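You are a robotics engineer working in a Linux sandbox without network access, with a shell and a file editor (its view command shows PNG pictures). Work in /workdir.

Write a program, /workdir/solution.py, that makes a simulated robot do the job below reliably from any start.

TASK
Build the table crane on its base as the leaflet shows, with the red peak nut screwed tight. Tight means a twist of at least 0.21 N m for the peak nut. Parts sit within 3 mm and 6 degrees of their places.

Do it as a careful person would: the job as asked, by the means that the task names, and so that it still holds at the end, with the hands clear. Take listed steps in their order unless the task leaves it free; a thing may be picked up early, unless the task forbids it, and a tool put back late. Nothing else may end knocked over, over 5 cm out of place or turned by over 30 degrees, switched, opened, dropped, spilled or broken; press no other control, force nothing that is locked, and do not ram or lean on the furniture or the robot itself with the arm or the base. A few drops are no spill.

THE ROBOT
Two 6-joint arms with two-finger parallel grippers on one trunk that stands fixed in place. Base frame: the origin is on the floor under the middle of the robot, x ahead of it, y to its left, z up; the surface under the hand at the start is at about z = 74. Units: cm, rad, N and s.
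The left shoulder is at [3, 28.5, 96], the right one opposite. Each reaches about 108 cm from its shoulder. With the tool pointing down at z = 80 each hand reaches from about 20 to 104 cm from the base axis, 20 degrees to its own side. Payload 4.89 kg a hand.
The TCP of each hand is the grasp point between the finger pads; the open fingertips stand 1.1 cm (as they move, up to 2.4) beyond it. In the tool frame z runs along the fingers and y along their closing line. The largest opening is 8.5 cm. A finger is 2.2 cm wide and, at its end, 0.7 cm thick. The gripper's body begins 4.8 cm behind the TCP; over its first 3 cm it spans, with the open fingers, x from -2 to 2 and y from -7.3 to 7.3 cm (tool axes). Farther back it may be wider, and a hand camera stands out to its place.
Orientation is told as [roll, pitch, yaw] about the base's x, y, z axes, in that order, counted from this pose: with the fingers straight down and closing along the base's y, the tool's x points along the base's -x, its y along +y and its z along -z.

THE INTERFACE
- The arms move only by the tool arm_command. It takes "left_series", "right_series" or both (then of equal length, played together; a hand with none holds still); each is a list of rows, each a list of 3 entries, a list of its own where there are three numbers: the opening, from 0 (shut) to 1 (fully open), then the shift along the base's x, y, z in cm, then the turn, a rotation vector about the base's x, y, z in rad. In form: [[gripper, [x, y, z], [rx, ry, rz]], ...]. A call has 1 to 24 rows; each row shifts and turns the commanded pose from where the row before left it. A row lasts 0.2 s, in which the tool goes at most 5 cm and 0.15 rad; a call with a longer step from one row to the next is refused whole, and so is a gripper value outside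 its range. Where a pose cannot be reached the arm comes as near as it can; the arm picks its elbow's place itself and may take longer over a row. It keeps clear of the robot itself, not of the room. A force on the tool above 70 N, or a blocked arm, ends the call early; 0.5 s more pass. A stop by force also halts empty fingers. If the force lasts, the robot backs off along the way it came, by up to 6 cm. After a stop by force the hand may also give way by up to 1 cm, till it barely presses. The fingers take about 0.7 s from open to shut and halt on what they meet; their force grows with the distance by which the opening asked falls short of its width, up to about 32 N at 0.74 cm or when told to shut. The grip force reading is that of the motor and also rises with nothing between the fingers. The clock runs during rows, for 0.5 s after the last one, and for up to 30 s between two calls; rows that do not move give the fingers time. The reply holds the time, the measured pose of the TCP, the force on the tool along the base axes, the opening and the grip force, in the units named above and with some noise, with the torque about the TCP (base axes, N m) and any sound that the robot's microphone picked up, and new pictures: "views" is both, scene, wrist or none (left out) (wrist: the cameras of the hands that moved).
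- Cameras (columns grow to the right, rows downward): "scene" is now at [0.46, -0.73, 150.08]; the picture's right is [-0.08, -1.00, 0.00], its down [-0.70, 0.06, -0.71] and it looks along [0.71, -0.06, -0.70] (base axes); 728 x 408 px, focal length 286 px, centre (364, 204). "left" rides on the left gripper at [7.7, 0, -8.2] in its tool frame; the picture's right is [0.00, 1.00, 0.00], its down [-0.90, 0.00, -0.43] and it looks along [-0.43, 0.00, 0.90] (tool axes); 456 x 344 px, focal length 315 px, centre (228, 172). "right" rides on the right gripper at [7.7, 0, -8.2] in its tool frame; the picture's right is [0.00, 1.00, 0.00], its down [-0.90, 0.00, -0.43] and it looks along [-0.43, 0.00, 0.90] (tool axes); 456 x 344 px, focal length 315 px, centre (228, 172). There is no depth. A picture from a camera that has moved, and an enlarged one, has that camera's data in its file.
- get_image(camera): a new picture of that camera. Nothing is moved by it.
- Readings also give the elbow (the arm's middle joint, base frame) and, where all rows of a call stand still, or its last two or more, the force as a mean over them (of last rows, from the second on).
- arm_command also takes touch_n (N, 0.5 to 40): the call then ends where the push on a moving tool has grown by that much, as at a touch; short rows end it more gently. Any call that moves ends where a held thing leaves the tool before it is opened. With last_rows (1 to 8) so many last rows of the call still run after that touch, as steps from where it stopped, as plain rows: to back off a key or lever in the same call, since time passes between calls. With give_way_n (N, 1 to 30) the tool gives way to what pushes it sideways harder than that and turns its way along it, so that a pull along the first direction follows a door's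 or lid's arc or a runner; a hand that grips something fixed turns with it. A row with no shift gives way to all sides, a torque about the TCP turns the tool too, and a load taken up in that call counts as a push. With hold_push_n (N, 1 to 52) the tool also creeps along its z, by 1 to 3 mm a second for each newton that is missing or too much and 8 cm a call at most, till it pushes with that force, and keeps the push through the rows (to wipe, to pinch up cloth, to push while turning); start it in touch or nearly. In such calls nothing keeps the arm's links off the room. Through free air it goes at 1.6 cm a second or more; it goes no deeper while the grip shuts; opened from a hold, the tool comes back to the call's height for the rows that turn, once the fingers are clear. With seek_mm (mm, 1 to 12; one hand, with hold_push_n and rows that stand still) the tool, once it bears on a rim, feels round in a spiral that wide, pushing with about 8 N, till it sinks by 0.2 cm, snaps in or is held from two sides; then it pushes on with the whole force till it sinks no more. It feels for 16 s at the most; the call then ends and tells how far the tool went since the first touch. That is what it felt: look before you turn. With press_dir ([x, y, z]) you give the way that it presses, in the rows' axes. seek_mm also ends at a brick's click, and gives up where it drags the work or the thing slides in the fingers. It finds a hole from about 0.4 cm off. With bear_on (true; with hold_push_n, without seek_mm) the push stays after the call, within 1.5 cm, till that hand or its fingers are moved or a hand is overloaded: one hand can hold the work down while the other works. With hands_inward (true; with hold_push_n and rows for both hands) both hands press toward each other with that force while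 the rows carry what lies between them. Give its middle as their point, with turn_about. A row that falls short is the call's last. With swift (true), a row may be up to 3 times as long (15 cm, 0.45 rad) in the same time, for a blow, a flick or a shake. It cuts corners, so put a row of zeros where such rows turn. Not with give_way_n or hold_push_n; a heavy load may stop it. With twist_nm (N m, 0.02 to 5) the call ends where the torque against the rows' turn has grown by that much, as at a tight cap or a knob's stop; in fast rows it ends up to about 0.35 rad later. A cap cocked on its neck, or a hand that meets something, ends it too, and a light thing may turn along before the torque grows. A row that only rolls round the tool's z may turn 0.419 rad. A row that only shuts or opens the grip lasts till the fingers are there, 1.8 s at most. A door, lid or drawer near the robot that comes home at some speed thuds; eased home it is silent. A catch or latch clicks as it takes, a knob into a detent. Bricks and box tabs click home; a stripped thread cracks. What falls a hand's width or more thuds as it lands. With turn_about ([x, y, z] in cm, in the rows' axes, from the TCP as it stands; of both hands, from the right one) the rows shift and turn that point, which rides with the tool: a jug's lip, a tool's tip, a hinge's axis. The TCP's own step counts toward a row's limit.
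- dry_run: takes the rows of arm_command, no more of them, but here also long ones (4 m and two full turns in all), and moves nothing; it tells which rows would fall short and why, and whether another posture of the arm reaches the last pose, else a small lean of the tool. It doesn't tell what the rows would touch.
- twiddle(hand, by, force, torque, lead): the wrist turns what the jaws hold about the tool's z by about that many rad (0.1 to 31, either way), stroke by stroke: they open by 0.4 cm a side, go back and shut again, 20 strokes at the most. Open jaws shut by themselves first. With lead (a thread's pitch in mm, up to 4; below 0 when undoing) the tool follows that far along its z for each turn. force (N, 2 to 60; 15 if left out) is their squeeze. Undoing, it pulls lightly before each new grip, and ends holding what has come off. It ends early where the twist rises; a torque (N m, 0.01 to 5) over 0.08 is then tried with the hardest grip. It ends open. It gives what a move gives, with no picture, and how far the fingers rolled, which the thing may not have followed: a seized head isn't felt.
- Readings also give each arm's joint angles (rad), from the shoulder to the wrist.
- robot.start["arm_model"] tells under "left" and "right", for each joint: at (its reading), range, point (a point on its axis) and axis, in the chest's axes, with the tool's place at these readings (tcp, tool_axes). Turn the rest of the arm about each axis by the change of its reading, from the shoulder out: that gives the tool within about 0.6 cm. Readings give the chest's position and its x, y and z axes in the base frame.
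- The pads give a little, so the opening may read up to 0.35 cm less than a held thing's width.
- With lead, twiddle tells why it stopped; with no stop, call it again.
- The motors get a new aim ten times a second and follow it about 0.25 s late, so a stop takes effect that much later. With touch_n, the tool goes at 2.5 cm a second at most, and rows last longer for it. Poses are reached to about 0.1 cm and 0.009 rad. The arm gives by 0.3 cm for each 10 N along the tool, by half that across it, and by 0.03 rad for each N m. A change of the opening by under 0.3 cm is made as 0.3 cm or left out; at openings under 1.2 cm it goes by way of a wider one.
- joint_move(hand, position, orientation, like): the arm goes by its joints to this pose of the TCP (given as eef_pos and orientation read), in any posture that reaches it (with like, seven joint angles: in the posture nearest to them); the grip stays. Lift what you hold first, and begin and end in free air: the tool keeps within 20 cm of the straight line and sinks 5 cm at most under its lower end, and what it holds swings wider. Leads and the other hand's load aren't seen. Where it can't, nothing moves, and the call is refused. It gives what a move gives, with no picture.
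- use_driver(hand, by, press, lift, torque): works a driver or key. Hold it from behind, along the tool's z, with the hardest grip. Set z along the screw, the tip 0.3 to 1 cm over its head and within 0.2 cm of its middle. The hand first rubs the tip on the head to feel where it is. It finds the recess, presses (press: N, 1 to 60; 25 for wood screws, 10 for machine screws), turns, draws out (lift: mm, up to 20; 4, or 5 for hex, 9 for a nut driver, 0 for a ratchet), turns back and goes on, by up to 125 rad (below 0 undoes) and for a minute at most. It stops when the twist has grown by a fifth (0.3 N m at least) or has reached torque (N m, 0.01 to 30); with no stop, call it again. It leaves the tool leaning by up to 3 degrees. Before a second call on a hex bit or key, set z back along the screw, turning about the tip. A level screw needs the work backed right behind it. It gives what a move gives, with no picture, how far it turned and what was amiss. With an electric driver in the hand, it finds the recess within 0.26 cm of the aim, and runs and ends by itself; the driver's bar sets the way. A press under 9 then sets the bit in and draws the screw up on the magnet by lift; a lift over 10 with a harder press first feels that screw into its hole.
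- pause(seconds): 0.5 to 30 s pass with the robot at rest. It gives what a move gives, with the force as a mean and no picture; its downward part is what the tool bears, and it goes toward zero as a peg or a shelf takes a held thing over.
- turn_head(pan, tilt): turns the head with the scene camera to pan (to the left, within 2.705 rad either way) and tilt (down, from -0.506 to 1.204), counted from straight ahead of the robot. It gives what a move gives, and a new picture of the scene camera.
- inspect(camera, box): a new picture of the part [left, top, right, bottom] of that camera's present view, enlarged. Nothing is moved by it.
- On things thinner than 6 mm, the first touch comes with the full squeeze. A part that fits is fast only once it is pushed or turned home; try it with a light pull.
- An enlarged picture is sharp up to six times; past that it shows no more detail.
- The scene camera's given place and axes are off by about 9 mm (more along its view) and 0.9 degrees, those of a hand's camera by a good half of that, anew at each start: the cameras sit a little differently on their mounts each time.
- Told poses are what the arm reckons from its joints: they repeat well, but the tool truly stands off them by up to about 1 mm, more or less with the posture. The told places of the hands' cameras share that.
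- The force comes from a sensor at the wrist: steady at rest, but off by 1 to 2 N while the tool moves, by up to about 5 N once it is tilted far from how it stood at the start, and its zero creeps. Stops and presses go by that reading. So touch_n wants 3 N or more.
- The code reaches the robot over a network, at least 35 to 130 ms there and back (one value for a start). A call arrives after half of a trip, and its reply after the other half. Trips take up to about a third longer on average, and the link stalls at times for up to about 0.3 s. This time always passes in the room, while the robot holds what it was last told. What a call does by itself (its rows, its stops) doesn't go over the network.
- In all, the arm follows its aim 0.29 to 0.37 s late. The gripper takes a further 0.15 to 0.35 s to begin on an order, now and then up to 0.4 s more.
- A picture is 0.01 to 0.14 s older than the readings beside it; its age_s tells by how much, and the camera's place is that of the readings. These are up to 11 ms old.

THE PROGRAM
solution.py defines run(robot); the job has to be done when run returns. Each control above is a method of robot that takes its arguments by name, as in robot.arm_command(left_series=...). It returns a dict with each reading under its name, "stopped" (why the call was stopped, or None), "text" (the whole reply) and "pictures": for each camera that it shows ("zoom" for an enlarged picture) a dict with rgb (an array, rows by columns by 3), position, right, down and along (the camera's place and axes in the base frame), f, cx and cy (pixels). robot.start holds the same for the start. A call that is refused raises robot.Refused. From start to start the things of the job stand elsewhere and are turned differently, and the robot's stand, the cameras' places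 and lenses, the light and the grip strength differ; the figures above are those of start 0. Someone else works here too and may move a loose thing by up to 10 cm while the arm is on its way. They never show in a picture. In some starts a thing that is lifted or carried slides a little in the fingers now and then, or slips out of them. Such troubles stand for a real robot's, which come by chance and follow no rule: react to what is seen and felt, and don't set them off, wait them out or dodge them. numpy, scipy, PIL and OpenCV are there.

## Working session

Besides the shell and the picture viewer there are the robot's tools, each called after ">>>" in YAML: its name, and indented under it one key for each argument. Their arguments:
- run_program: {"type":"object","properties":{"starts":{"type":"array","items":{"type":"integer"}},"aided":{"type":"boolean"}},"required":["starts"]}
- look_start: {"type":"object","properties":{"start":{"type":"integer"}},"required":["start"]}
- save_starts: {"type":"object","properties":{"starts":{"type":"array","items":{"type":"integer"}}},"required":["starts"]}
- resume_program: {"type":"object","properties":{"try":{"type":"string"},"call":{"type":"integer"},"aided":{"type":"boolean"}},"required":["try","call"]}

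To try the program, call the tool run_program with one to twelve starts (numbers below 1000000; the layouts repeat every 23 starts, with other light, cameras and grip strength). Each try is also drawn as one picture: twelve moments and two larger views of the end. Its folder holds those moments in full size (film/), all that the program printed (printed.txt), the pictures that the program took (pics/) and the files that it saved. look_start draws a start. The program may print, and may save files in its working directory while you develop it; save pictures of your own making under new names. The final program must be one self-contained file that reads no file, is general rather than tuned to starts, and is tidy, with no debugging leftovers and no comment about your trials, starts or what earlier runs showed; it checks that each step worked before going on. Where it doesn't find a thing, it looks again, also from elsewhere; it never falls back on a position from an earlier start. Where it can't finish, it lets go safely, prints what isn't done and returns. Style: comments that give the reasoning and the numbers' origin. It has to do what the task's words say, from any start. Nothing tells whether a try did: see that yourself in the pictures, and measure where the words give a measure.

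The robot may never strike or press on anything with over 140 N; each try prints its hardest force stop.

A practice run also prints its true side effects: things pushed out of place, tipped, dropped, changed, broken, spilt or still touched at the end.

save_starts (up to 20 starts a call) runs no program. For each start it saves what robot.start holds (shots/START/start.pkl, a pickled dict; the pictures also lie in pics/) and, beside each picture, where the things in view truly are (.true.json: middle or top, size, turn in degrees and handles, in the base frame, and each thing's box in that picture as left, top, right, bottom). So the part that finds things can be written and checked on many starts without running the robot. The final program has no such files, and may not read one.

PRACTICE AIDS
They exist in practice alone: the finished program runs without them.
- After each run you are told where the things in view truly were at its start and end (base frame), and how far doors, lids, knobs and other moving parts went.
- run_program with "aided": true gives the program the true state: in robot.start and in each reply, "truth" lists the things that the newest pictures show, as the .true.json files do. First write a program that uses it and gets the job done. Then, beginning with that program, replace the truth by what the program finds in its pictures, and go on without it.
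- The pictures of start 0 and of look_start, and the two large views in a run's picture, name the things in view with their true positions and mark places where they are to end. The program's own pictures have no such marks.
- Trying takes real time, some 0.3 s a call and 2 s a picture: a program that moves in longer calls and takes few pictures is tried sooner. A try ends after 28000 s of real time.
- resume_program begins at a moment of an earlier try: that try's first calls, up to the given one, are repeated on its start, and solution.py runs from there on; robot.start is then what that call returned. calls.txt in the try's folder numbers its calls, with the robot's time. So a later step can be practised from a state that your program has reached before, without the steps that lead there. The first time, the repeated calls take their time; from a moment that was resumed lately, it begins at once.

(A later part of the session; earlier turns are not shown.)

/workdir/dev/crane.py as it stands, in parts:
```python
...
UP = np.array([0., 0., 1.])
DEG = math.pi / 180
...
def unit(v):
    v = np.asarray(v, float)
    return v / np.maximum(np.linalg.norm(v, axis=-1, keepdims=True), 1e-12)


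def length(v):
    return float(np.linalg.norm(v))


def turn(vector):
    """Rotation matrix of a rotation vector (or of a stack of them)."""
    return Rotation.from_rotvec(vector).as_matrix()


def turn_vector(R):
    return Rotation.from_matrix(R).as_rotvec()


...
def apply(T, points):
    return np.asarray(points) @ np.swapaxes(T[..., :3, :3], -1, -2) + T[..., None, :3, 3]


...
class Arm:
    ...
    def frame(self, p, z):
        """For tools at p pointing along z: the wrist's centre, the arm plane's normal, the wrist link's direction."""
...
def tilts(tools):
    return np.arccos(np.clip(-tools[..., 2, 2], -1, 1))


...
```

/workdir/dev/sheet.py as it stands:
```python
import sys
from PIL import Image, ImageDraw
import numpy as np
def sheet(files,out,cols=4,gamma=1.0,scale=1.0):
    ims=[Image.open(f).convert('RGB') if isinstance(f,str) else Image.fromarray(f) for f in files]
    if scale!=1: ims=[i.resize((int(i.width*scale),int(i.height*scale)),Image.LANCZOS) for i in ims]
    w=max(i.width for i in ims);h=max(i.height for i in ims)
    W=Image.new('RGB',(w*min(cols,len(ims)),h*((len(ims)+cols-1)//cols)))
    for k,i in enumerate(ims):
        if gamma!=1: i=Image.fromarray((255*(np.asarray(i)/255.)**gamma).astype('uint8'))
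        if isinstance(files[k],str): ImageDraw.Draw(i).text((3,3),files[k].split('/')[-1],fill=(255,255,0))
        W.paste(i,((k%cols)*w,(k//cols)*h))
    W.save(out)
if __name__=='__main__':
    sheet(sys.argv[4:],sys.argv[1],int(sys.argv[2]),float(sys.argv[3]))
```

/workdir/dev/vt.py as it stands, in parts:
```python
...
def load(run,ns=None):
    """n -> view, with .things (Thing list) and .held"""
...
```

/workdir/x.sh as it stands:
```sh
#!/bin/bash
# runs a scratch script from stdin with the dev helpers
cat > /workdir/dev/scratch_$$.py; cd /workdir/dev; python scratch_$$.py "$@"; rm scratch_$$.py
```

View /workdir/pics/o.png

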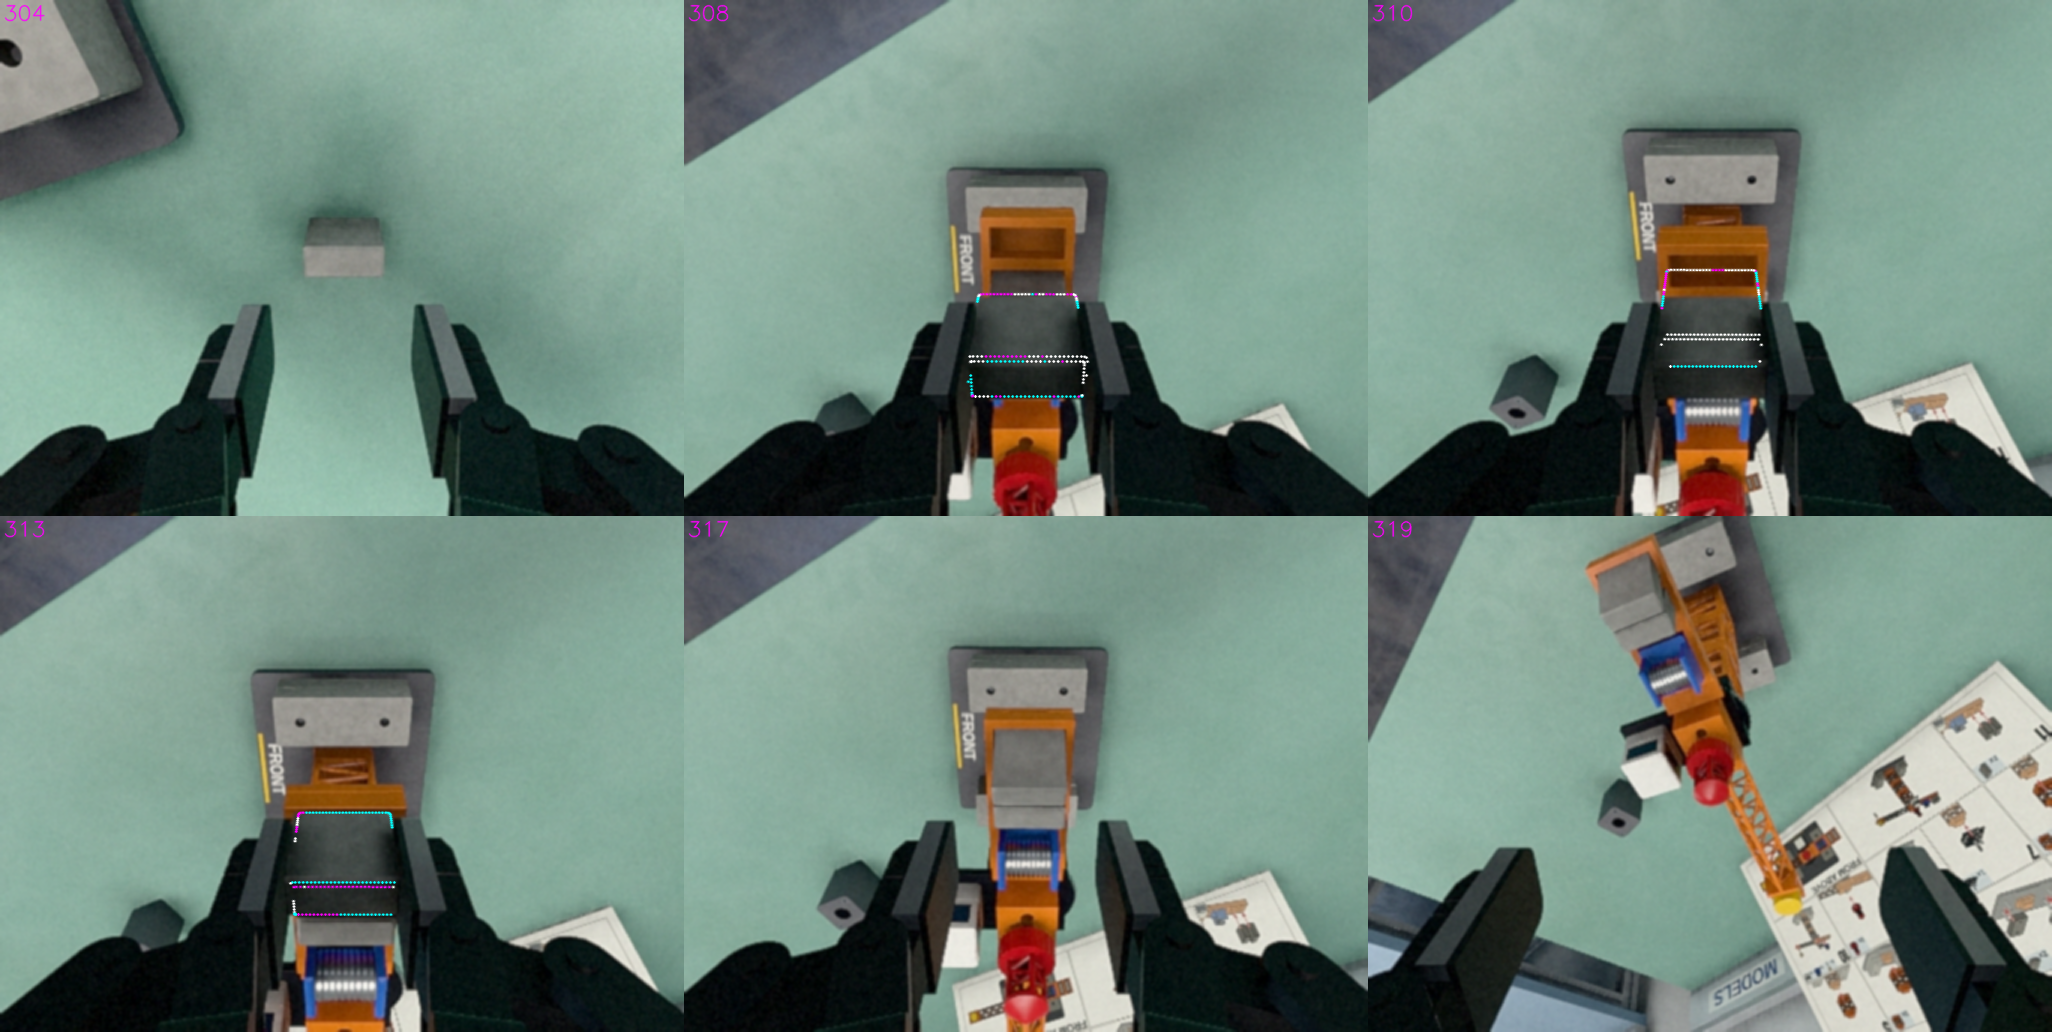

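```bash
cd /workdir; grep -vE " (refit|found) " runs/017_start10/notes.txt | awk '$1>=296 && $1<=545' | grep -vE "built (slab|mast)" | cut -c1-135
```

```text
297   639 1196 in hand nut 0.78 [0.00 -0.06 0.01] [0.17 -0.00 0.06] 4.48
298   643 1203 down stopped in row 14 (right hand): the force on the [0.05 -0.03 -0.05]
301   646 1211 move right nut False -0.80 100.53 0.00 pinch
304   652 1219 at pick None [-0.01 0.06 0.03]
305   654 1223 gap 4.52 4.75
307   656 1229 in hand nut 0.81 [0.00 -0.04 -0.07] [0.46 -0.02 0.02] 4.52
308   660 1237 down stopped in row 14 (right hand): the force on the [0.06 -0.04 -0.01]
311   663 1244 move right nut False -0.85 96.55 6.24 pinch
314   668 1252 at pick None [-0.02 -0.05 0.07]
315   670 1255 gap 4.52 4.75
316   672 1259 !! Step 10: the nut has left the fingers.
320   678 1273 built base 0.81 0.62 [0.06 -0.03 0.03] [0.02 -0.03 -0.89]
320   678 1274 built deck 0.74 1.23 [0.03 0.03 -0.01] [-0.45 -0.00 -0.41]
320   678 1274 built jib 0.92 1.61 [0.03 0.09 0.00] [0.00 1.20 0.05]
324   686 1288 guess nut 0.88 [86.70 -21.39 75.41] 99.78 True
324   686 1288 tracked nut 0.88 [86.70 -21.39 75.41] 99.78 True
324   686 1292 move right nut False 2.86 60.00 39.95 
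327   698 1308 at pick None [0.03 0.02 -0.01]
328   699 1311 gap 2.80 2.78
330   704 1323 in hand nut 0.82 [-0.01 -0.03 0.00] [-0.11 -0.08 -0.15] 2.80
331   707 1331 down stopped in row 14 (right hand): the force on the [-0.00 0.05 -0.07]
334   711 1336 move left nut True 0.75 0.00 0.40 
338   724 1356 at pick None [-0.07 -0.05 0.04]
339   725 1358 gap 2.76 2.78
341   730 1369 in hand nut 0.81 [0.00 -0.01 0.08] [0.17 -0.08 -0.00] 2.76
341   730 1369 built jib 0.92 0.26 [-0.09 -0.06 -0.04] [0.09 0.20 0.80]
343   732 1373 in hand nut 0.81 [0.00 0.00 0.01] [0.05 -0.06 -0.00] 2.76
343   732 1373 built jib 0.91 0.52 [-0.01 0.00 -0.03] [-0.27 0.09 0.12]
344   734 1377 above [0.02 -0.02 1.65]
345   737 1388 push stopped in row 11 (left hand): the force on the  [0.01 0.02 0.52] [0.30 -0.10 0.50]
349   772 1515 built nut 0.83 1.00 [-0.19 -0.04 -0.08] [0.21 -0.05 -2.49]
349   772 1515 twiddle None 9.01 0.49 [0.02 0.05 -0.01] [-0.09 -0.11 2.60]
352   814 1647 built nut 0.81 1.00 [0.07 -0.01 -0.08] [0.14 0.02 -2.53]
352   814 1647 twiddle None 9.01 0.23 [0.03 -0.01 0.00] [0.03 -0.11 2.45]
355   856 1770 built nut 0.82 1.00 [0.02 0.01 -0.01] [0.11 0.03 1.33]
355   856 1770 twiddle None 9.01 0.04 [0.07 -0.01 0.00] [0.04 -0.00 2.47]
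358   897 1925 built nut 0.81 1.00 [0.03 -0.01 -0.10] [0.18 0.06 0.60]
358   897 1925 twiddle None 9.01 -0.10 [-0.07 0.04 -0.01] [0.06 -0.06 2.40]
361   924 2022 built nut 0.81 1.00 [-0.02 -0.03 -0.18] [0.07 0.06 4.24]
361   924 2022 twiddle the twist at the wrist rose to the torque asked  2.15 -0.18 [0.04 0.04 0.00] [-0.03 0.05 2.46]
366   930 2034 built base 0.72 0.69 [-0.10 0.00 -0.00] [0.00 0.02 0.26]
366   930 2034 built deck 0.74 0.95 [-0.01 -0.09 0.01] [-0.08 -0.08 -1.09]
366   930 2035 built jib 0.77 1.38 [0.00 -0.03 -0.07] [-0.48 -1.83 -4.63]
366   930 2035 built nut 0.80 2.00 [0.04 -0.12 -0.05] [0.02 0.01 0.16]
366   930 2035 twist -3.50 [0.00 -0.01 20.18] [-0.70 -0.10 -3.50]
366   930 2035 !! Step 11: no hand reaches the nut.
370   937 2054 move left winch True 0.85 20.00 20.39 
373   944 2069 at pick None [-0.03 0.01 -0.04]
374   945 2072 gap 2.60 2.60
376   949 2083 in hand winch 0.80 [-0.03 -0.02 0.09] [-0.00 0.05 0.03] 2.60
376   949 2083 built jib 0.95 0.35 [-0.02 -0.08 -0.01] [0.60 -0.21 -1.32]
378   950 2089 in hand winch 0.80 [0.01 -0.01 -0.00] [0.06 0.05 -0.04] 2.60
378   950 2089 built jib 0.94 0.71 [-0.01 0.03 -0.01] [0.47 -0.02 0.10]
379   952 2094 above [-0.02 0.01 1.54]
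381   955 2103 ease 0.45 None [-0.02 0.05 0.42] 0.94 0.93 0.02 0.35
385   960 2120 built jib 0.92 0.50 [0.04 0.04 -0.01] [0.05 -0.01 -0.32]
385   960 2120 seated winch 0.72 0.89 [-0.06 0.00 0.05] [0.09 -0.38 0.48]
385   960 2120 move right cab True 2.33 40.00 40.24 
390   976 2154 at pick None [-0.00 -0.00 0.04]
391   977 2159 gap 3.00 3.00
393   981 2174 in hand cab 0.87 [-0.42 -0.02 0.48] [0.01 0.14 -0.00] 3.00
393   981 2174 built deck 0.76 0.19 [0.13 0.11 0.00] [0.10 0.09 -0.90]
395   984 2185 in hand cab 0.85 [-0.01 0.00 -0.00] [-0.03 0.10 0.07] 3.00
395   984 2185 built deck 0.76 0.19 [0.13 0.11 0.00] [0.10 0.09 -0.90]
396   986 2189 above [0.03 -0.00 1.71]
398   988 2200 ease 0.45 stopped in row 11 (right hand): the force on the [-0.01 0.07 0.75] 0.00 0.00 0.06 0.07
401   993 2216 in hand cab 0.92 [0.02 -0.00 -0.05] [-0.05 0.18 0.09] 3.00
401   993 2216 built deck 0.74 0.23 [0.14 0.11 -0.00] [0.10 0.07 -0.77]
403   995 2224 in hand cab 0.92 [0.03 0.01 -0.07] [-0.03 0.22 0.06] 3.00
403   995 2224 built deck 0.74 0.23 [0.00 0.00 0.00] [-0.00 0.00 -0.01]
404   997 2228 above [-0.00 -0.09 1.73]
406   999 2239 ease 0.45 stopped in row 9 (right hand): the force on the  [0.04 0.08 0.87] 0.00 0.00 0.13 0.08
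409  1003 2253 in hand cab 0.92 [0.02 0.00 -0.03] [-0.05 0.05 0.06] 3.00
409  1003 2253 built deck 0.89 0.37 [-0.06 0.00 -0.01] [0.12 0.02 0.24]
411  1006 2262 in hand cab 0.92 [-0.00 -0.01 -0.01] [0.02 0.09 -0.00] 3.00
411  1006 2262 built deck 0.89 0.37 [0.00 -0.00 -0.00] [-0.00 -0.01 -0.00]
412  1008 2266 above [0.04 0.00 1.66]
414  1010 2276 ease 0.45 stopped in row 9 (right hand): the force on the  [0.00 0.02 0.96] 0.00 0.00 0.04 0.07
417  1014 2288 in hand cab 0.92 [-0.03 -0.01 0.04] [-0.06 -0.09 0.07] 3.00
417  1014 2288 built deck 0.74 0.25 [0.04 0.03 0.01] [-0.14 -0.00 -0.07]
419  1017 2296 in hand cab 0.93 [0.03 0.00 -0.05] [0.01 0.07 0.01] 3.00
419  1017 2296 built deck 0.74 0.25 [-0.00 -0.00 -0.00] [0.00 -0.00 0.01]
420  1018 2300 above [0.00 0.06 1.68]
422  1021 2312 ease 0.45 stopped in row 10 (right hand): the force on the [-0.03 -0.04 0.76] 0.00 0.00 0.24 0.08
425  1025 2330 in hand cab 0.92 [-0.00 0.01 0.01] [-0.04 -0.09 0.04] 3.00
425  1025 2330 built deck 0.91 0.36 [-0.04 -0.01 -0.02] [0.16 0.00 -0.11]
427  1028 2341 in hand cab 0.93 [-0.00 -0.01 -0.01] [0.00 0.05 0.02] 3.00
427  1028 2341 built deck 0.91 0.36 [-0.00 0.00 0.00] [-0.00 -0.00 -0.00]
428  1029 2346 above [-0.06 -0.02 1.69]
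430  1032 2360 ease 0.45 None [0.04 -0.04 0.49] 0.00 0.00 0.19 0.06
434  1038 2384 built deck 0.86 0.24 [-0.02 0.01 0.01] [-0.14 0.12 0.55]
434  1038 2384 seated cab 0.85 0.77 [0.07 -0.02 -0.16] [0.89 -1.17 -0.39]
434  1038 2385 move right hook True 1.05 50.00 29.73 
437  1046 2401 at pick None [0.03 -0.08 0.07]
438  1047 2405 gap 2.37 2.40
441  1055 2430 in hand hook 0.90 [-0.14 -0.02 0.48] [-0.18 -1.09 0.35] 2.37
441  1055 2430 built jib 0.95 0.45 [-0.09 0.05 0.02] [-0.64 0.99 -0.33]
443  1056 2436 in hand hook 0.90 [-0.00 0.00 -0.00] [0.03 0.00 -0.02] 2.37
443  1056 2437 built jib 0.95 0.80 [0.03 -0.02 -0.02] [-0.01 -0.17 0.04]
444  1058 2441 above [0.02 -0.08 5.70]
446  1063 2455 ease 3.30 None [0.01 0.14 3.37] 0.94 0.94 0.05 0.28
448  1068 2473 ease 0.45 None [0.07 -0.02 0.39] 0.94 0.91 0.03 0.30
452  1073 2495 built jib 0.85 0.44 [0.05 -0.04 -0.01] [-0.06 -0.01 0.10]
452  1073 2495 seated hook 0.94 0.75 [0.12 0.00 0.06] [-0.48 0.25 -0.07]
452  1073 2498 move left counterweight True 0.54 20.00 20.00 
456  1086 2525 at pick None [-0.02 0.01 0.01]
457  1087 2528 gap 2.80 2.80
458  1091 2540 !! Step 14: the counterweight has left the fingers.
462  1096 2554 built base 0.79 0.64 [-0.05 0.02 0.00] [0.01 -0.00 0.45]
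462  1096 2554 built deck 0.74 0.49 [-0.11 -0.07 0.00] [-0.06 -0.03 0.81]
462  1096 2554 built jib 0.80 1.10 [0.07 -0.04 -0.03] [-0.06 -0.28 0.16]
462  1096 2554 built nut 0.83 2.00 [-0.04 0.15 -0.06] [0.07 -0.00 0.33]
462  1096 2555 built winch 0.64 1.32 [-0.02 -0.01 -0.02] [0.61 -0.54 0.40]
462  1096 2555 built cab 0.91 2.00 [-0.03 -0.09 0.03] [-0.01 -0.14 0.59]
462  1096 2555 built hook 0.69 0.19 [-0.01 -0.02 0.05] [0.04 0.27 -0.28]
466  1104 2573 guess counterweight 0.82 [80.16 27.98 74.76] 87.02 True
466  1104 2573 tracked counterweight 0.82 [80.16 27.98 74.76] 87.02 True
466  1104 2577 move left counterweight True 1.33 20.00 20.00 
470  1117 2609 at pick None [0.07 -0.04 -0.00]
471  1119 2612 gap 2.80 2.80
474  1128 2641 in hand counterweight 0.73 [0.02 -0.03 0.05] [-0.07 -0.01 0.08] 2.80
474  1128 2641 built jib 0.61 0.22 [0.01 0.13 -0.06] [0.00 -0.23 0.25]
476  1129 2647 in hand counterweight 0.60 [-0.00 -0.00 -0.01] [-0.04 -0.03 0.04] 2.80
476  1129 2647 built jib 0.59 0.38 [-0.03 0.00 -0.04] [0.41 0.09 -0.14]
477  1131 2652 above [-0.05 -0.03 1.52]
479  1133 2661 ease 0.45 None [0.04 -0.02 0.42] 0.56 0.00 0.02 0.08
483  1139 2682 built jib 0.60 0.25 [-0.06 0.01 -0.00] [1.46 0.14 -0.47]
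483  1139 2682 seated counterweight 0.85 0.67 [0.07 -0.01 0.05] [-0.08 0.54 1.14]
483  1139 2683 move left counterweight False 2.81 60.00 27.05 
486  1148 2703 at pick None [0.04 -0.10 0.04]
487  1149 2707 gap 3.00 2.80
489  1152 2714 !! Step 15: the counterweight is not as wide between the fingers as it should be.
493  1160 2733 move left counterweight False 6.37 90.00 4.47 
496  1168 2751 at pick None [0.05 0.09 0.00]
497  1169 2755 gap 2.84 2.80
499  1171 2761 in hand counterweight 0.76 [0.00 0.02 0.21] [2.20 -1.51 -1.90] 2.84
500  1175 2771 down stopped in row 13 (left hand): the force on the  [0.03 -0.00 -0.08]
503  1178 2779 move left counterweight False 3.09 60.00 30.48 
506  1184 2792 at pick None [0.05 -0.05 -0.04]
507  1186 2796 gap 2.80 2.80
509  1190 2811 in hand counterweight 0.70 [0.01 0.03 -0.01] [0.04 0.15 0.02] 2.80
510  1194 2821 down stopped in row 13 (left hand): the force on the  [-0.02 0.01 0.09]
513  1197 2830 move left counterweight True 1.04 30.00 30.31 
516  1204 2843 at pick None [0.00 0.00 0.01]
517  1205 2846 gap 2.80 2.80
520  1216 2881 in hand counterweight 0.83 [-0.21 -0.05 0.36] [0.04 0.04 -0.03] 2.80
520  1216 2881 built jib 0.92 0.15 [0.08 -0.13 -0.01] [-1.45 -0.47 -0.39]
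522  1218 2886 in hand counterweight 0.83 [-0.16 -0.05 0.27] [0.00 0.06 0.01] 2.80
522  1218 2886 built jib 0.82 0.26 [0.08 -0.11 0.00] [-1.61 -0.27 -0.20]
523  1219 2891 above [-0.08 -0.02 1.45]
525  1222 2902 ease 0.45 None [0.01 -0.01 0.43] 0.57 0.00 0.01 0.10
529  1227 2927 built jib 0.73 0.23 [0.04 0.09 -0.01] [0.01 -0.43 0.07]
529  1227 2927 seated counterweight 0.93 0.79 [-0.05 0.02 0.06] [-0.20 0.21 0.06]
533  1234 2944 built base 0.78 0.66 [-0.01 0.00 -0.00] [-0.01 0.00 -0.09]
533  1234 2945 built deck 0.75 0.48 [0.01 -0.02 0.00] [-0.01 -0.03 -0.48]
533  1234 2945 built jib 0.70 0.88 [-0.09 -0.10 0.06] [-0.35 0.75 0.15]
533  1234 2945 built nut 0.83 2.00 [-0.01 0.00 0.02] [0.05 -0.01 -0.74]
533  1234 2945 built winch 0.66 1.31 [0.07 -0.02 0.05] [0.09 -0.09 0.56]
533  1234 2945 built cab 0.91 2.00 [-0.02 0.01 0.01] [0.03 -0.01 -0.53]
533  1234 2945 built hook 0.67 0.15 [0.01 0.00 0.13] [0.13 0.20 0.20]
533  1234 2945 built counterweight 0.93 1.16 [-0.10 0.04 0.02] [1.95 -0.09 -0.01]
533  1234 2945 built counterweight 0.96 0.83 [0.05 -0.02 0.01] [0.36 -0.75 -0.31]
533  1234 2945 twist -5.39 [0.04 -0.04 20.05] [-0.41 0.27 -5.39]
533  1234 2945 !! Step 16: no hand reaches the nut.
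541  1248 2975 built base 0.79 0.66 [0.06 -0.02 0.00] [-0.00 0.00 -0.03]
541  1248 2976 built deck 0.73 0.49 [-0.05 0.01 -0.00] [0.03 -0.04 0.02]
541  1248 2976 built jib 0.71 0.80 [-0.05 -0.00 0.01] [0.02 -0.19 -0.02]
541  1248 2976 built nut 0.83 2.00 [0.01 -0.00 -0.00] [-0.00 -0.01 -0.07]
541  1248 2976 built winch 0.65 1.32 [-0.02 -0.01 0.00] [0.03 0.18 0.17]
541  1248 2976 built cab 0.91 2.00 [-0.06 -0.00 -0.01] [-0.05 0.09 -0.02]
541  1248 2976 built hook 0.69 0.13 [-0.00 0.00 0.06] [0.12 0.39 -0.05]
541  1248 2976 built counterweight 0.94 1.14 [0.02 -0.00 0.02] [-0.04 0.19 0.01]
541  1248 2976 built counterweight 0.96 0.85 [-0.05 -0.00 0.02] [-0.02 0.19 0.11]
541  1248 2976 twist -5.41 [-0.02 -0.04 20.06] [-0.39 0.07 -5.41]
541  1248 2976 !! Step 16: no hand reaches the nut.
```

```bash
cd /workdir; awk '($1>=170 && $1<=200) || ($1>=330 && $1<=349)' runs/017_start1/notes.txt | cut -c1-135; awk '$1>=317' runs/017_start4/notes.txt | cut -c1-135
```

```text
170   372  728 built mast 0.00 0.00 [0.00 -0.00 0.00] [0.31 0.18 0.00]
170   372  728 seated deck 0.83 1.00 [-0.01 0.10 -0.02] [0.96 0.12 0.28]
170   372  729 move right jib True 2.01 0.00 10.00 
172   377  736 refit jib 0.92 [0.08 0.01]
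173   381  741 at pick None [0.04 0.01 0.04]
174   382  744 gap 3.20 3.00
177   391  761 in hand jib 0.84 [0.05 -0.13 0.28] [-4.44 -1.33 0.44] 3.20
177   391  761 built deck 0.77 0.47 [0.05 -0.06 -0.01] [0.14 -0.11 1.15]
179   393  766 in hand jib 0.89 [-0.04 -0.14 0.00] [-5.20 1.41 -0.45] 3.20
179   393  766 built deck 0.78 0.82 [-0.02 0.00 0.01] [0.16 -0.01 -1.18]
179   393  766 !! Step 9: as the jib sits in the fingers, the hand has no room at its place.
181   399  777 in hand jib 0.94 [-0.00 -0.02 0.00] [-0.32 0.02 -0.00] 3.20
182   404  784 down stopped in row 14 (right hand): the force on the [-0.08 0.01 -0.01]
185   407  791 refit jib 0.88 [0.04 0.01]
193   420  813 move right jib True 0.32 0.00 0.57 
196   429  825 refit jib 0.93 [0.06 0.01]
197   432  829 at pick None [-0.09 0.03 -0.05]
198   434  832 gap 3.00 3.00
200   438  843 in hand jib 0.84 [0.01 -0.00 -0.01] [0.12 -0.17 -0.03] 3.00
200   438  843 built deck 0.80 0.46 [-0.06 -0.01 -0.02] [0.06 -0.09 -0.09]
330   833 1927 refit counterweight 0.93 [0.06 0.03]
331   836 1932 at pick None [0.01 -0.01 -0.02]
332   838 1934 gap 2.80 2.80
335   845 1949 in hand counterweight 0.86 [-0.00 0.01 -0.03] [-0.01 0.11 0.00] 2.80
335   845 1949 built jib 0.89 0.31 [-0.02 -0.00 0.02] [-0.15 0.26 -0.08]
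335   845 1949 !! Step 15: as the counterweight sits in the fingers, the hand has no room at its place.
337   849 1958 in hand counterweight 0.89 [-0.00 0.01 -0.00] [-0.05 0.05 0.05] 2.80
338   852 1965 down stopped in row 14 (left hand): the force on the  [-0.06 -0.04 0.03]
341   855 1972 refit counterweight 0.75 [0.03 0.01]
341   855 1972 refit counterweight 0.72 [0.03 0.01]
341   855 1972 refit counterweight 0.69 [0.03 0.01]
349   868 1994 move left counterweight True 0.43 10.00 9.45 
317   801 1821 built jib 0.82 0.31 [0.01 -0.02 -0.00] [0.02 -0.32 0.00]
317   801 1821 seated counterweight 0.86 0.77 [0.06 0.02 0.06] [0.40 0.60 0.36]
321   806 1829 built base 0.75 0.35 [-0.03 0.01 -0.01] [0.01 0.01 0.33]
321   806 1829 built slab 0.90 0.51 [-0.08 -0.08 0.01] [-0.02 -0.02 -0.18]
321   806 1829 built slab 0.87 0.90 [-0.05 0.02 0.01] [-0.10 0.15 -0.11]
321   806 1829 built mast 0.94 0.10 [0.23 0.03 0.01] [0.01 -0.02 -3.19]
321   806 1829 built mast 0.78 0.11 [-0.01 -0.05 0.01] [-0.01 -0.12 4.26]
321   806 1829 built mast 0.82 0.12 [-0.02 -0.05 0.01] [0.00 -0.02 5.64]
321   806 1829 built deck 0.74 0.46 [0.07 0.02 0.05] [-0.26 0.08 -0.19]
321   806 1829 built jib 0.80 1.31 [-0.06 -0.01 0.06] [0.09 0.66 -0.39]
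321   806 1830 built nut 0.79 2.00 [-0.02 -0.01 -0.00] [0.01 0.03 -1.28]
321   806 1830 built winch 0.75 1.60 [0.10 0.10 -0.03] [-0.46 -0.41 -0.18]
321   806 1830 built cab 0.84 1.93 [-0.00 0.09 0.09] [-0.13 -0.02 -0.64]
321   806 1830 built hook 0.89 0.59 [-0.06 0.06 0.01] [-0.27 0.10 0.15]
321   806 1830 built counterweight 0.89 1.33 [0.33 -0.01 -0.04] [0.09 -0.17 -0.23]
321   806 1830 built counterweight 0.74 1.39 [-0.10 -0.04 -0.04] [-0.09 -0.68 -0.58]
321   806 1830 twist -0.06 [-0.06 0.03 20.13] [0.24 0.10 -0.06]
321   806 1830 !! The crane is built and its nut is tight.
```

```bash
cd /workdir; grep -vE " (found) " runs/017_start10/notes.txt | awk '$1>=36 && $1<=300' | grep -E "move|!!|guess|tracked|gone" | cut -c1-135; echo; grep -E "move|!!|guess|tracked|gone" runs/017_start1/notes.txt | cut -c1-135; awk '$1>=262 && $1<=300' runs/017_start10/notes.txt | cut -c1-135
```

```text
 43   111  213 move right slab True 0.44 0.00 0.00 
 58   144  266 move left slab True 0.70 170.00 10.00 
 73   176  322 move left slab True 0.32 0.00 0.00 
 88   210  385 move left slab True 0.60 170.00 10.00 
101   235  443 move left mast True 0.01 0.00 0.00 
114   264  499 move left mast True 0.06 10.00 10.00 
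127   289  554 move right mast True 0.20 20.00 20.00 
141   318  616 move right deck True 0.85 30.00 30.00 
154   345  677 move right jib False 2.45 20.00 22.27 
171   381  759 guess jib 0.88 [70.89 -21.97 74.86] 0.40 True
171   381  759 tracked jib 0.88 [70.89 -21.97 74.86] 0.40 True
171   381  760 move left jib True 0.25 10.00 10.00 
186   433  852 move right nut False -0.66 126.02 25.00 pinch
197   458  896 move right nut False -0.88 99.13 6.04 pinch
207   476  928 move right nut False -0.77 100.40 0.00 pinch
217   493  956 move right nut False -0.76 95.55 6.77 pinch
227   510  985 move right nut False -0.88 98.21 5.21 pinch
237   527 1014 move right nut False -0.88 97.50 6.37 pinch
247   543 1041 move right nut False -0.89 97.73 5.91 pinch
257   559 1068 move left nut False -0.90 98.78 4.66 pinch
269   587 1109 move right nut False -0.89 97.78 6.18 pinch
280   612 1147 move right nut False -0.86 96.95 6.09 pinch
291   630 1178 move right nut False -0.88 98.87 5.02 pinch

 35    75  170 move right slab True 0.38 0.00 0.00 
 50   123  236 move right slab True 0.38 0.00 0.00 
 64   151  286 move right slab True 0.23 0.00 0.00 
 69   160  302 !! Step 3: the slab has left the fingers.
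 73   166  314 guess slab 0.92 [73.62 12.69 74.82] 179.12 True
 73   166  314 tracked slab 0.92 [73.62 12.69 74.82] 179.12 True
 73   166  315 move right slab True 0.23 0.00 0.00 
 86   192  362 move left slab True 0.23 0.00 0.00 
100   221  423 move right hook False 1.23 80.00 0.31 
111   252  473 move right mast True 0.00 0.00 0.00 
113   258  484 !! Step 5: the mast is no longer where it was.
117   264  496 guess mast 0.90 [81.72 -45.63 77.02] 0.27 True
117   264  496 tracked mast 0.90 [81.72 -45.63 77.02] 0.27 True
117   264  497 move right mast True 0.00 0.00 0.00 
130   293  558 move right mast True 0.00 0.00 0.00 
143   318  616 move right mast True 0.01 0.00 0.00 
156   343  672 move right deck True 0.17 0.00 0.00 
170   372  729 move right jib True 2.01 0.00 10.00 
179   393  766 !! Step 9: as the jib sits in the fingers, the hand has no room at its place.
193   420  813 move right jib True 0.32 0.00 0.57 
208   454  891 move right nut False 1.80 40.00 60.60 
218   476  931 move right nut True 0.06 0.00 0.14 
260   697 1660 move left winch True 0.28 10.00 10.00 
277   729 1721 move right cab True 1.16 0.00 0.00 
294   762 1788 move right hook True 1.13 30.00 49.66 
312   798 1859 move left counterweight True 0.21 0.00 0.00 
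328   826 1917 move left counterweight True 0.51 0.00 0.00 
335   845 1949 !! Step 15: as the counterweight sits in the fingers, the hand has no room at its place.
349   868 1994 move left counterweight True 0.43 10.00 9.45 
369   903 2091 !! The crane is built and its nut is tight.
262   576 1089 at pick None [-0.04 0.06 -0.03]
263   578 1093 gap 4.48 4.75
265   580 1097 in hand nut 0.78 [0.00 -0.02 0.00] [-0.18 0.01 -0.06] 4.48
266   583 1103 down stopped in row 15 (left hand): the force on the  [-0.01 -0.03 -0.06]
269   587 1108 refit nut 0.82 [0.25 0.02]
269   587 1109 move right nut False -0.89 97.78 6.18 pinch
272   597 1122 refit nut 0.88 [0.04 0.02]
273   601 1127 at pick None [-0.00 -0.06 0.06]
274   603 1131 gap 4.48 4.75
276   604 1135 in hand nut 0.86 [0.19 -0.01 -0.09] [1.95 -4.51 0.74] 4.48
277   608 1141 down stopped in row 14 (right hand): the force on the [0.07 -0.06 0.05]
280   612 1146 refit nut 0.23 [0.06 0.05]
280   612 1146 refit nut 0.78 [1.02 0.11]
280   612 1146 refit nut 0.75 [1.03 0.11]
280   612 1147 move right nut False -0.86 96.95 6.09 pinch
282   614 1151 refit nut 0.85 [0.04 0.01]
283   617 1155 at pick None [-0.03 -0.01 -0.04]
284   619 1159 gap 4.48 4.75
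286   621 1163 in hand nut 0.83 [0.21 0.03 -0.19] [1.45 -3.38 -0.23] 4.48
288   626 1172 down stopped in row 13 (right hand): the force on the [-0.05 0.04 0.13]
291   630 1178 refit nut 0.53 [0.17 0.08]
291   630 1178 refit nut 0.81 [0.45 0.04]
291   630 1178 move right nut False -0.88 98.87 5.02 pinch
293   632 1182 refit nut 0.84 [0.02 0.00]
294   635 1188 at pick None [0.03 0.02 -0.00]
295   637 1191 gap 4.48 4.75
297   639 1196 in hand nut 0.78 [0.00 -0.06 0.01] [0.17 -0.00 0.06] 4.48
298   643 1203 down stopped in row 14 (right hand): the force on the [0.05 -0.03 -0.05]
```

```bash
cd /workdir; ./x.sh <<'EOF'
from vt import *
L=[x for x in rec.load('017_start6') if x[0]!='note']
S=L[0][2]
side='right'
def P(r): return np.array(r[side+'_eef_pos']), Rotation.from_euler('xyz',r[side+'_orientation']).as_matrix()
p,R=P(S); cp,cR=p.copy(),R.copy()
for n,(name,k,r,tag) in enumerate(L):
    if name=='arm_command' and side+'_series' in k and 'refused' not in r:
        rows=k[side+'_series']
        d=np.sum([x[1] for x in rows],0)
        cp=cp+d
        for x in rows: cR=turn(x[2])@cR
        q,Q=P(r)
        if 240<=n<=300: print(n,len(rows),'d',d.round(2),'meas-cmd',(q-cp).round(2),(turn_vector(Q@cR.T)*1000).round(0),'step err',(q-p-d).round(2),'stop' if r['stopped'] else '')
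        p,R=q,Q
        if r['stopped']: cp,cR=q.copy(),Q.copy()
    elif name=='twiddle':
        p,R=P(r); cp,cR=p.copy(),R.copy()
EOF
```

```text
241 2 d [-0.05 -0.05 -0.68] meas-cmd [0.07 0.01 0.01] [2. 1. 2.] step err [-0.03 -0.05  0.06] 
243 2 d [ 0.04  0.05 -0.06] meas-cmd [ 0.13 -0.01 -0.06] [-1.  0. -1.] step err [ 0.06 -0.02 -0.08] 
244 10 d [-0.06  0.02 -1.17] meas-cmd [0.09 0.01 0.01] [-4. -0. -4.] step err [-0.05  0.03  0.07] 
246 6 d [ 0.05 -0.03 -0.42] meas-cmd [ 0.02  0.04 -0.  ] [1. 1. 1.] step err [-0.07  0.03 -0.02] 
247 1 d [0. 0. 0.] meas-cmd [ 0.02  0.04 -0.  ] [1. 1. 1.] step err [0. 0. 0.] 
248 6 d [0. 0. 6.] meas-cmd [ 0.05 -0.05  0.01] [1. 1. 1.] step err [ 0.03 -0.09  0.01] 
250 18 d [  1.01 -12.58   2.77] meas-cmd [0.14 0.01 0.01] [1. 4. 1.] step err [ 0.09  0.06 -0.  ] 
251 18 d [  0.55  -6.83 -23.34] meas-cmd [ 0.12 -0.02  0.02] [ 0. -1. -5.] step err [-0.02 -0.04  0.02] 
253 6 d [-0.25 -0.13 -6.04] meas-cmd [0.09 0.01 0.06] [1. 2. 0.] step err [-0.03  0.03  0.03] 
254 1 d [0. 0. 0.] meas-cmd [0.09 0.01 0.07] [1. 2. 0.] step err [0.   0.   0.01] 
255 15 d [-5.17  3.97 29.79] meas-cmd [ 0.11 -0.03 -0.02] [ 1. -2.  4.] step err [ 0.02 -0.03 -0.09] 
256 15 d [-14.94  11.47  -2.99] meas-cmd [ 0.13  0.04 -0.01] [-3.  3. -1.] step err [0.02 0.07 0.01] 
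258 2 d [-0.03  0.04 -0.97] meas-cmd [ 0.17 -0.02  0.04] [ 4. -0. -2.] step err [ 0.03 -0.06  0.05] 
260 2 d [-0.05  0.04 -0.03] meas-cmd [0.13 0.03 0.06] [-1.  3. -1.] step err [-0.03  0.06  0.02] 
261 19 d [ 0.03 -0.06 -2.42] meas-cmd [0.12 0.04 0.1 ] [ 4.  0. -2.] step err [-0.01  0.01  0.04] 
263 22 d [ 0.01 -0.01 -2.89] meas-cmd [0.05 0.03 0.07] [ 8. -3. -3.] step err [-0.06 -0.01 -0.03] 
265 7 d [0.06 0.01 5.28] meas-cmd [0.08 0.06 0.05] [ 3.  1. -3.] step err [ 0.03  0.04 -0.02] 
266 2 d [-0.03 -0.04  1.02] meas-cmd [0.11 0.12 0.06] [-1.  5. -3.] step err [0.03 0.06 0.01] 
268 2 d [ 0.03 -0.02 -1.  ] meas-cmd [0.07 0.05 0.02] [ 3. -1. -3.] step err [-0.04 -0.07 -0.04] 
270 2 d [0.04 0.06 0.05] meas-cmd [0.04 0.06 0.02] [ 6.  3. -1.] step err [-0.03  0.01  0.  ] 
271 18 d [ 0.03 -0.01 -2.4 ] meas-cmd [-0.01  0.03  0.08] [ 3.  1. -0.] step err [-0.05 -0.03  0.06] 
273 22 d [ 0.05  0.03 -2.91] meas-cmd [-0.06  0.03  0.06] [-0. -2.  1.] step err [-0.06 -0.   -0.02] 
275 7 d [0.06 0.   5.27] meas-cmd [-0.06  0.02  0.03] [3. 4. 1.] step err [ 0.   -0.01 -0.04] 
276 2 d [-0.    0.01  1.04] meas-cmd [-0.03  0.01  0.02] [7. 2. 0.] step err [ 0.03 -0.01 -0.01] 
278 2 d [-0.    0.03 -1.03] meas-cmd [-0.06  0.06  0.06] [ 3. -3.  2.] step err [-0.04  0.05  0.05] 
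280 2 d [ 0.17 -0.07 -0.04] meas-cmd [-0.    0.07  0.02] [-2.  2.  4.] step err [ 0.06  0.01 -0.04] 
281 18 d [-0.06 -0.01 -2.36] meas-cmd [0.03 0.05 0.03] [ 1. -2.  1.] step err [ 0.03 -0.02  0.01] 
283 21 d [-0.03  0.02 -2.86] meas-cmd [0.04 0.01 0.14] [ 4.  4. -5.] step err [ 0.01 -0.03  0.11] 
285 7 d [-0.15  0.03  5.14] meas-cmd [0.08 0.06 0.09] [ 6. -0. -3.] step err [ 0.04  0.05 -0.05] 
286 2 d [-0.04 -0.05  1.05] meas-cmd [ 0.05 -0.01  0.05] [ 7.  4. -1.] step err [-0.03 -0.07 -0.03] 
288 2 d [ 0.04  0.12 -0.97] meas-cmd [ 0.08 -0.02  0.08] [ 8. -0.  3.] step err [ 0.03 -0.01  0.03] 
290 2 d [-0.14  0.01 -0.05] meas-cmd [0.03 0.06 0.06] [ 8.  4. -1.] step err [-0.05  0.07 -0.02] 
291 18 d [ 0.05 -0.07 -2.38] meas-cmd [0.01 0.12 0.13] [ 8.  8. -6.] step err [-0.02  0.06  0.07] 
293 22 d [ 0.02 -0.06 -2.92] meas-cmd [-0.01  0.15  0.11] [ 7.  6. -3.] step err [-0.03  0.02 -0.01] 
295 7 d [ 0.17 -0.02  5.26] meas-cmd [0.04 0.2  0.05] [ 7.  4. -1.] step err [ 0.05  0.05 -0.06] 
296 2 d [-0.05 -0.05  1.06] meas-cmd [0.02 0.18 0.09] [7. 2. 2.] step err [-0.02 -0.02  0.04] 
298 2 d [-0.02  0.09 -1.01] meas-cmd [0.03 0.16 0.03] [ 8. -1. -3.] step err [ 0.   -0.02 -0.05] 
300 2 d [0.01 0.14 0.05] meas-cmd [0.06 0.13 0.01] [ 8.  6. -2.] step err [ 0.03 -0.03 -0.03] 
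```

```bash
cd /workdir; cat > dev/err.py <<'EOF'
"""Development only: believed against true positions of the held part and the part below, in the tool's level frame."""
from vt import *
NAMES=dict(slab='ballast slab',mast='mast section',deck='slewing deck',jib='crane jib',cab='crane cab',winch='crane winch',hook='hook block',nut='peak nut',counterweight='counterweight',base='crane base')
def cen(t):
    c=np.vstack([c for c,_ in t.shape.pieces]); m=(c.min(0)+c.max(0))/2
    return apply(t.pose,m[None])[0]
def true(v,t):
    c=[x for x in v.truth if x['name']==NAMES[t.shape.name]]
    return min(c,key=lambda x:length(x['centre']-cen(t))) if c else None
if __name__=='__main__':
  for run in sys.argv[1].split(','):
    V=load(run); print(run)
    for n,v in V.items():
        if v.held is not None and v.held.shape.name in sys.argv[2:] and v.tag in('ease_in','sag'):
            y=v.tool[:3,1]; A=np.array([unit(np.cross(y,UP)),y,UP]); x=true(v,v.held)
            out=[n,v.held.shape.name,'tilt %.0f'%(tilts(v.tool)/DEG),'true-believed',(A@(x['centre']-cen(v.held))).round(2),x['tilt']]
            for t in v.things:
                if t.shape.name in('deck','jib') and true(v,t): out+=[t.shape.name,(A@(true(v,t)['centre']-cen(t))).round(2),true(v,t)['tilt']]
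            print(*out)
EOF
cd dev; python err.py 017_start10,017_start4,017_start1/,017_start6 cab winch counterweight hook
```

```text
017_start10
381 winch tilt 20 true-believed [0.   0.02 0.1 ] 0 deck [-0.03  0.05 -0.11] 0 jib [ 0.02 -0.03 -0.13] 0
398 cab tilt 39 true-believed [0.13 0.08 0.2 ] 5 deck [-0.05  0.04 -0.01] 1 jib [-0.15  0.03 -0.12] 1
406 cab tilt 39 true-believed [0.15 0.02 0.07] 5 deck [-0.15  0.16 -0.01] 2 jib [-0.15  0.02 -0.12] 2
414 cab tilt 39 true-believed [0.11 0.08 0.1 ] 5 deck [-0.05  0.1  -0.09] 0 jib [-0.05  0.02 -0.12] 0
422 cab tilt 40 true-believed [0.03 0.1  0.07] 5 deck [-0.28  0.14 -0.01] 5 jib [-0.35  0.04 -0.02] 5
430 cab tilt 39 true-believed [0.05 0.07 0.09] 6 deck [0.14 0.07 0.01] 0 jib [ 0.15  0.01 -0.12] 0
446 hook tilt 49 true-believed [-0.12  0.01  0.08] 1 deck [ 0.08  0.08 -0.1 ] 0 jib [-0.02 -0.01 -0.07] 0
448 hook tilt 49 true-believed [-0.18 -0.06  0.06] 1 deck [-0.02  0.08 -0.1 ] 0 jib [-0.12 -0.01 -0.07] 0
479 counterweight tilt 20 true-believed [-0.08  0.02  0.01] 1 deck [-0.05  0.01 -0.11] 0 jib [-0.08  0.1   0.04] 0
525 counterweight tilt 30 true-believed [0.01 0.11 0.43] 179 deck [ 0.05 -0.01 -0.11] 0 jib [-0.05  0.04  0.04] 0
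017_start4
239 winch tilt 0 true-believed [ 0.02 -0.05  0.02] 1 jib [ 0.01 -0.05 -0.01] 0 deck [-0.04 -0.   -0.04] 0
255 cab tilt 30 true-believed [ 0.03  0.   -0.01] 0 jib [ 0.09 -0.06  0.  ] 0 deck [ 0.02 -0.06  0.1 ] 0
263 cab tilt 30 true-believed [ 0.01 -0.06 -0.01] 0 jib [ 0.09 -0.05  0.  ] 0 deck [-0.01 -0.06  0.09] 0
280 hook tilt 40 true-believed [ 0.21  0.02 -0.05] 0 jib [ 0.07 -0.05  0.03] 0 deck [ 0.04  0.01 -0.02] 0
282 hook tilt 40 true-believed [ 0.29 -0.02 -0.05] 0 jib [ 0.16 -0.    0.03] 1 deck [ 0.18 -0.03  0.08] 1
298 counterweight tilt 0 true-believed [-0.01  0.01  0.03] 1 jib [ 0.06 -0.09 -0.  ] 0 deck [ 0.04  0.01 -0.02] 0
313 counterweight tilt 8 true-believed [-0.67 -0.09  0.7 ] 6 jib [ 0.01 -0.08  0.  ] 0 deck [ 0.04  0.01 -0.02] 0
017_start1/
273 winch tilt 10 true-believed [ 0.01 -0.01  0.04] 0 jib [ 0.02 -0.03  0.  ] 0 deck [ 0.04 -0.01 -0.07] 0
290 cab tilt 0 true-believed [-0.08 -0.05  0.05] 0 jib [-0.02 -0.06  0.02] 0 deck [-0.01 -0.02 -0.05] 0
306 hook tilt 30 true-believed [ 0.   -0.03 -0.01] 0 jib [ 0.03 -0.05  0.02] 0 deck [ 0.   -0.01 -0.06] 0
308 hook tilt 30 true-believed [ 0.03  0.02 -0.05] 1 jib [ 0.03 -0.05  0.02] 0 deck [ 0.   -0.01 -0.06] 0
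324 counterweight tilt 0 true-believed [-0.02 -0.02 -0.02] 2 jib [-0.02 -0.04  0.01] 0 deck [ 0.   -0.01 -0.06] 0
361 counterweight tilt 10 true-believed [-0.04  0.05  0.  ] 1 jib [ 0.08 -0.03  0.1 ] 1 deck [-0.    0.01  0.04] 1
017_start6
228 winch tilt 0 true-believed [-0.01  0.08  0.1 ] 1 jib [ 0.08  0.02 -0.  ] 0 deck [ 0.01  0.03 -0.05] 0
245 cab tilt 0 true-believed [-0.07  0.02  0.1 ] 0 jib [-0.14 -0.04  0.  ] 0 deck [-0.01  0.04 -0.04] 0
262 hook tilt 60 true-believed [ 0.16 -0.04  0.02] 2 jib [0.06 0.05 0.02] 0 deck [ 0.05  0.02 -0.07] 0
264 hook tilt 60 true-believed [ 0.11 -0.02 -0.06] 2 jib [-0.04 -0.05 -0.08] 2 deck [0.05 0.02 0.03] 2
272 hook tilt 60 true-believed [ 0.15 -0.01 -0.02] 2 jib [ 0.01 -0.05 -0.  ] 0 deck [ 0.05  0.02 -0.07] 0
274 hook tilt 60 true-believed [ 0.16 -0.04  0.01] 2 jib [-0.09 -0.05 -0.1 ] 2 deck [0.05 0.02 0.03] 2
282 hook tilt 60 true-believed [ 0.1  -0.03  0.07] 2 jib [-0.01 -0.02  0.02] 0 deck [ 0.15  0.02 -0.07] 0
284 hook tilt 59 true-believed [ 0.16 -0.01  0.03] 2 jib [-0.21  0.08 -0.08] 3 deck [-0.05  0.02  0.13] 3
292 hook tilt 59 true-believed [ 0.13 -0.05  0.03] 2 jib [-0.05 -0.03  0.04] 0 deck [ 0.15  0.02 -0.07] 0
294 hook tilt 60 true-believed [ 0.11 -0.02 -0.04] 2 jib [-0.15 -0.03 -0.06] 2 deck [0.05 0.02 0.03] 2
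302 hook tilt 60 true-believed [ 0.09 -0.02 -0.05] 2 jib [-0.01  0.04  0.04] 0 deck [ 0.15  0.02 -0.07] 0
304 hook tilt 60 true-believed [ 0.12 -0.02  0.04] 2 jib [-0.11  0.04 -0.06] 2 deck [0.05 0.02 0.03] 2
312 hook tilt 60 true-believed [ 0.11 -0.   -0.04] 2 jib [0.07 0.02 0.02] 0 deck [ 0.15  0.02 -0.07] 0
314 hook tilt 60 true-believed [0.13 0.02 0.05] 2 jib [-0.03  0.02 -0.08] 2 deck [0.05 0.02 0.03] 2
340 hook tilt 30 true-believed [ 0.08 -0.03 -0.07] 1 jib [-0.05  0.09  0.02] 0 deck [ 0.15  0.02 -0.07] 0
342 hook tilt 30 true-believed [ 0.09 -0.02 -0.07] 1 jib [-0.05  0.09  0.02] 2 deck [0.15 0.02 0.03] 2
```

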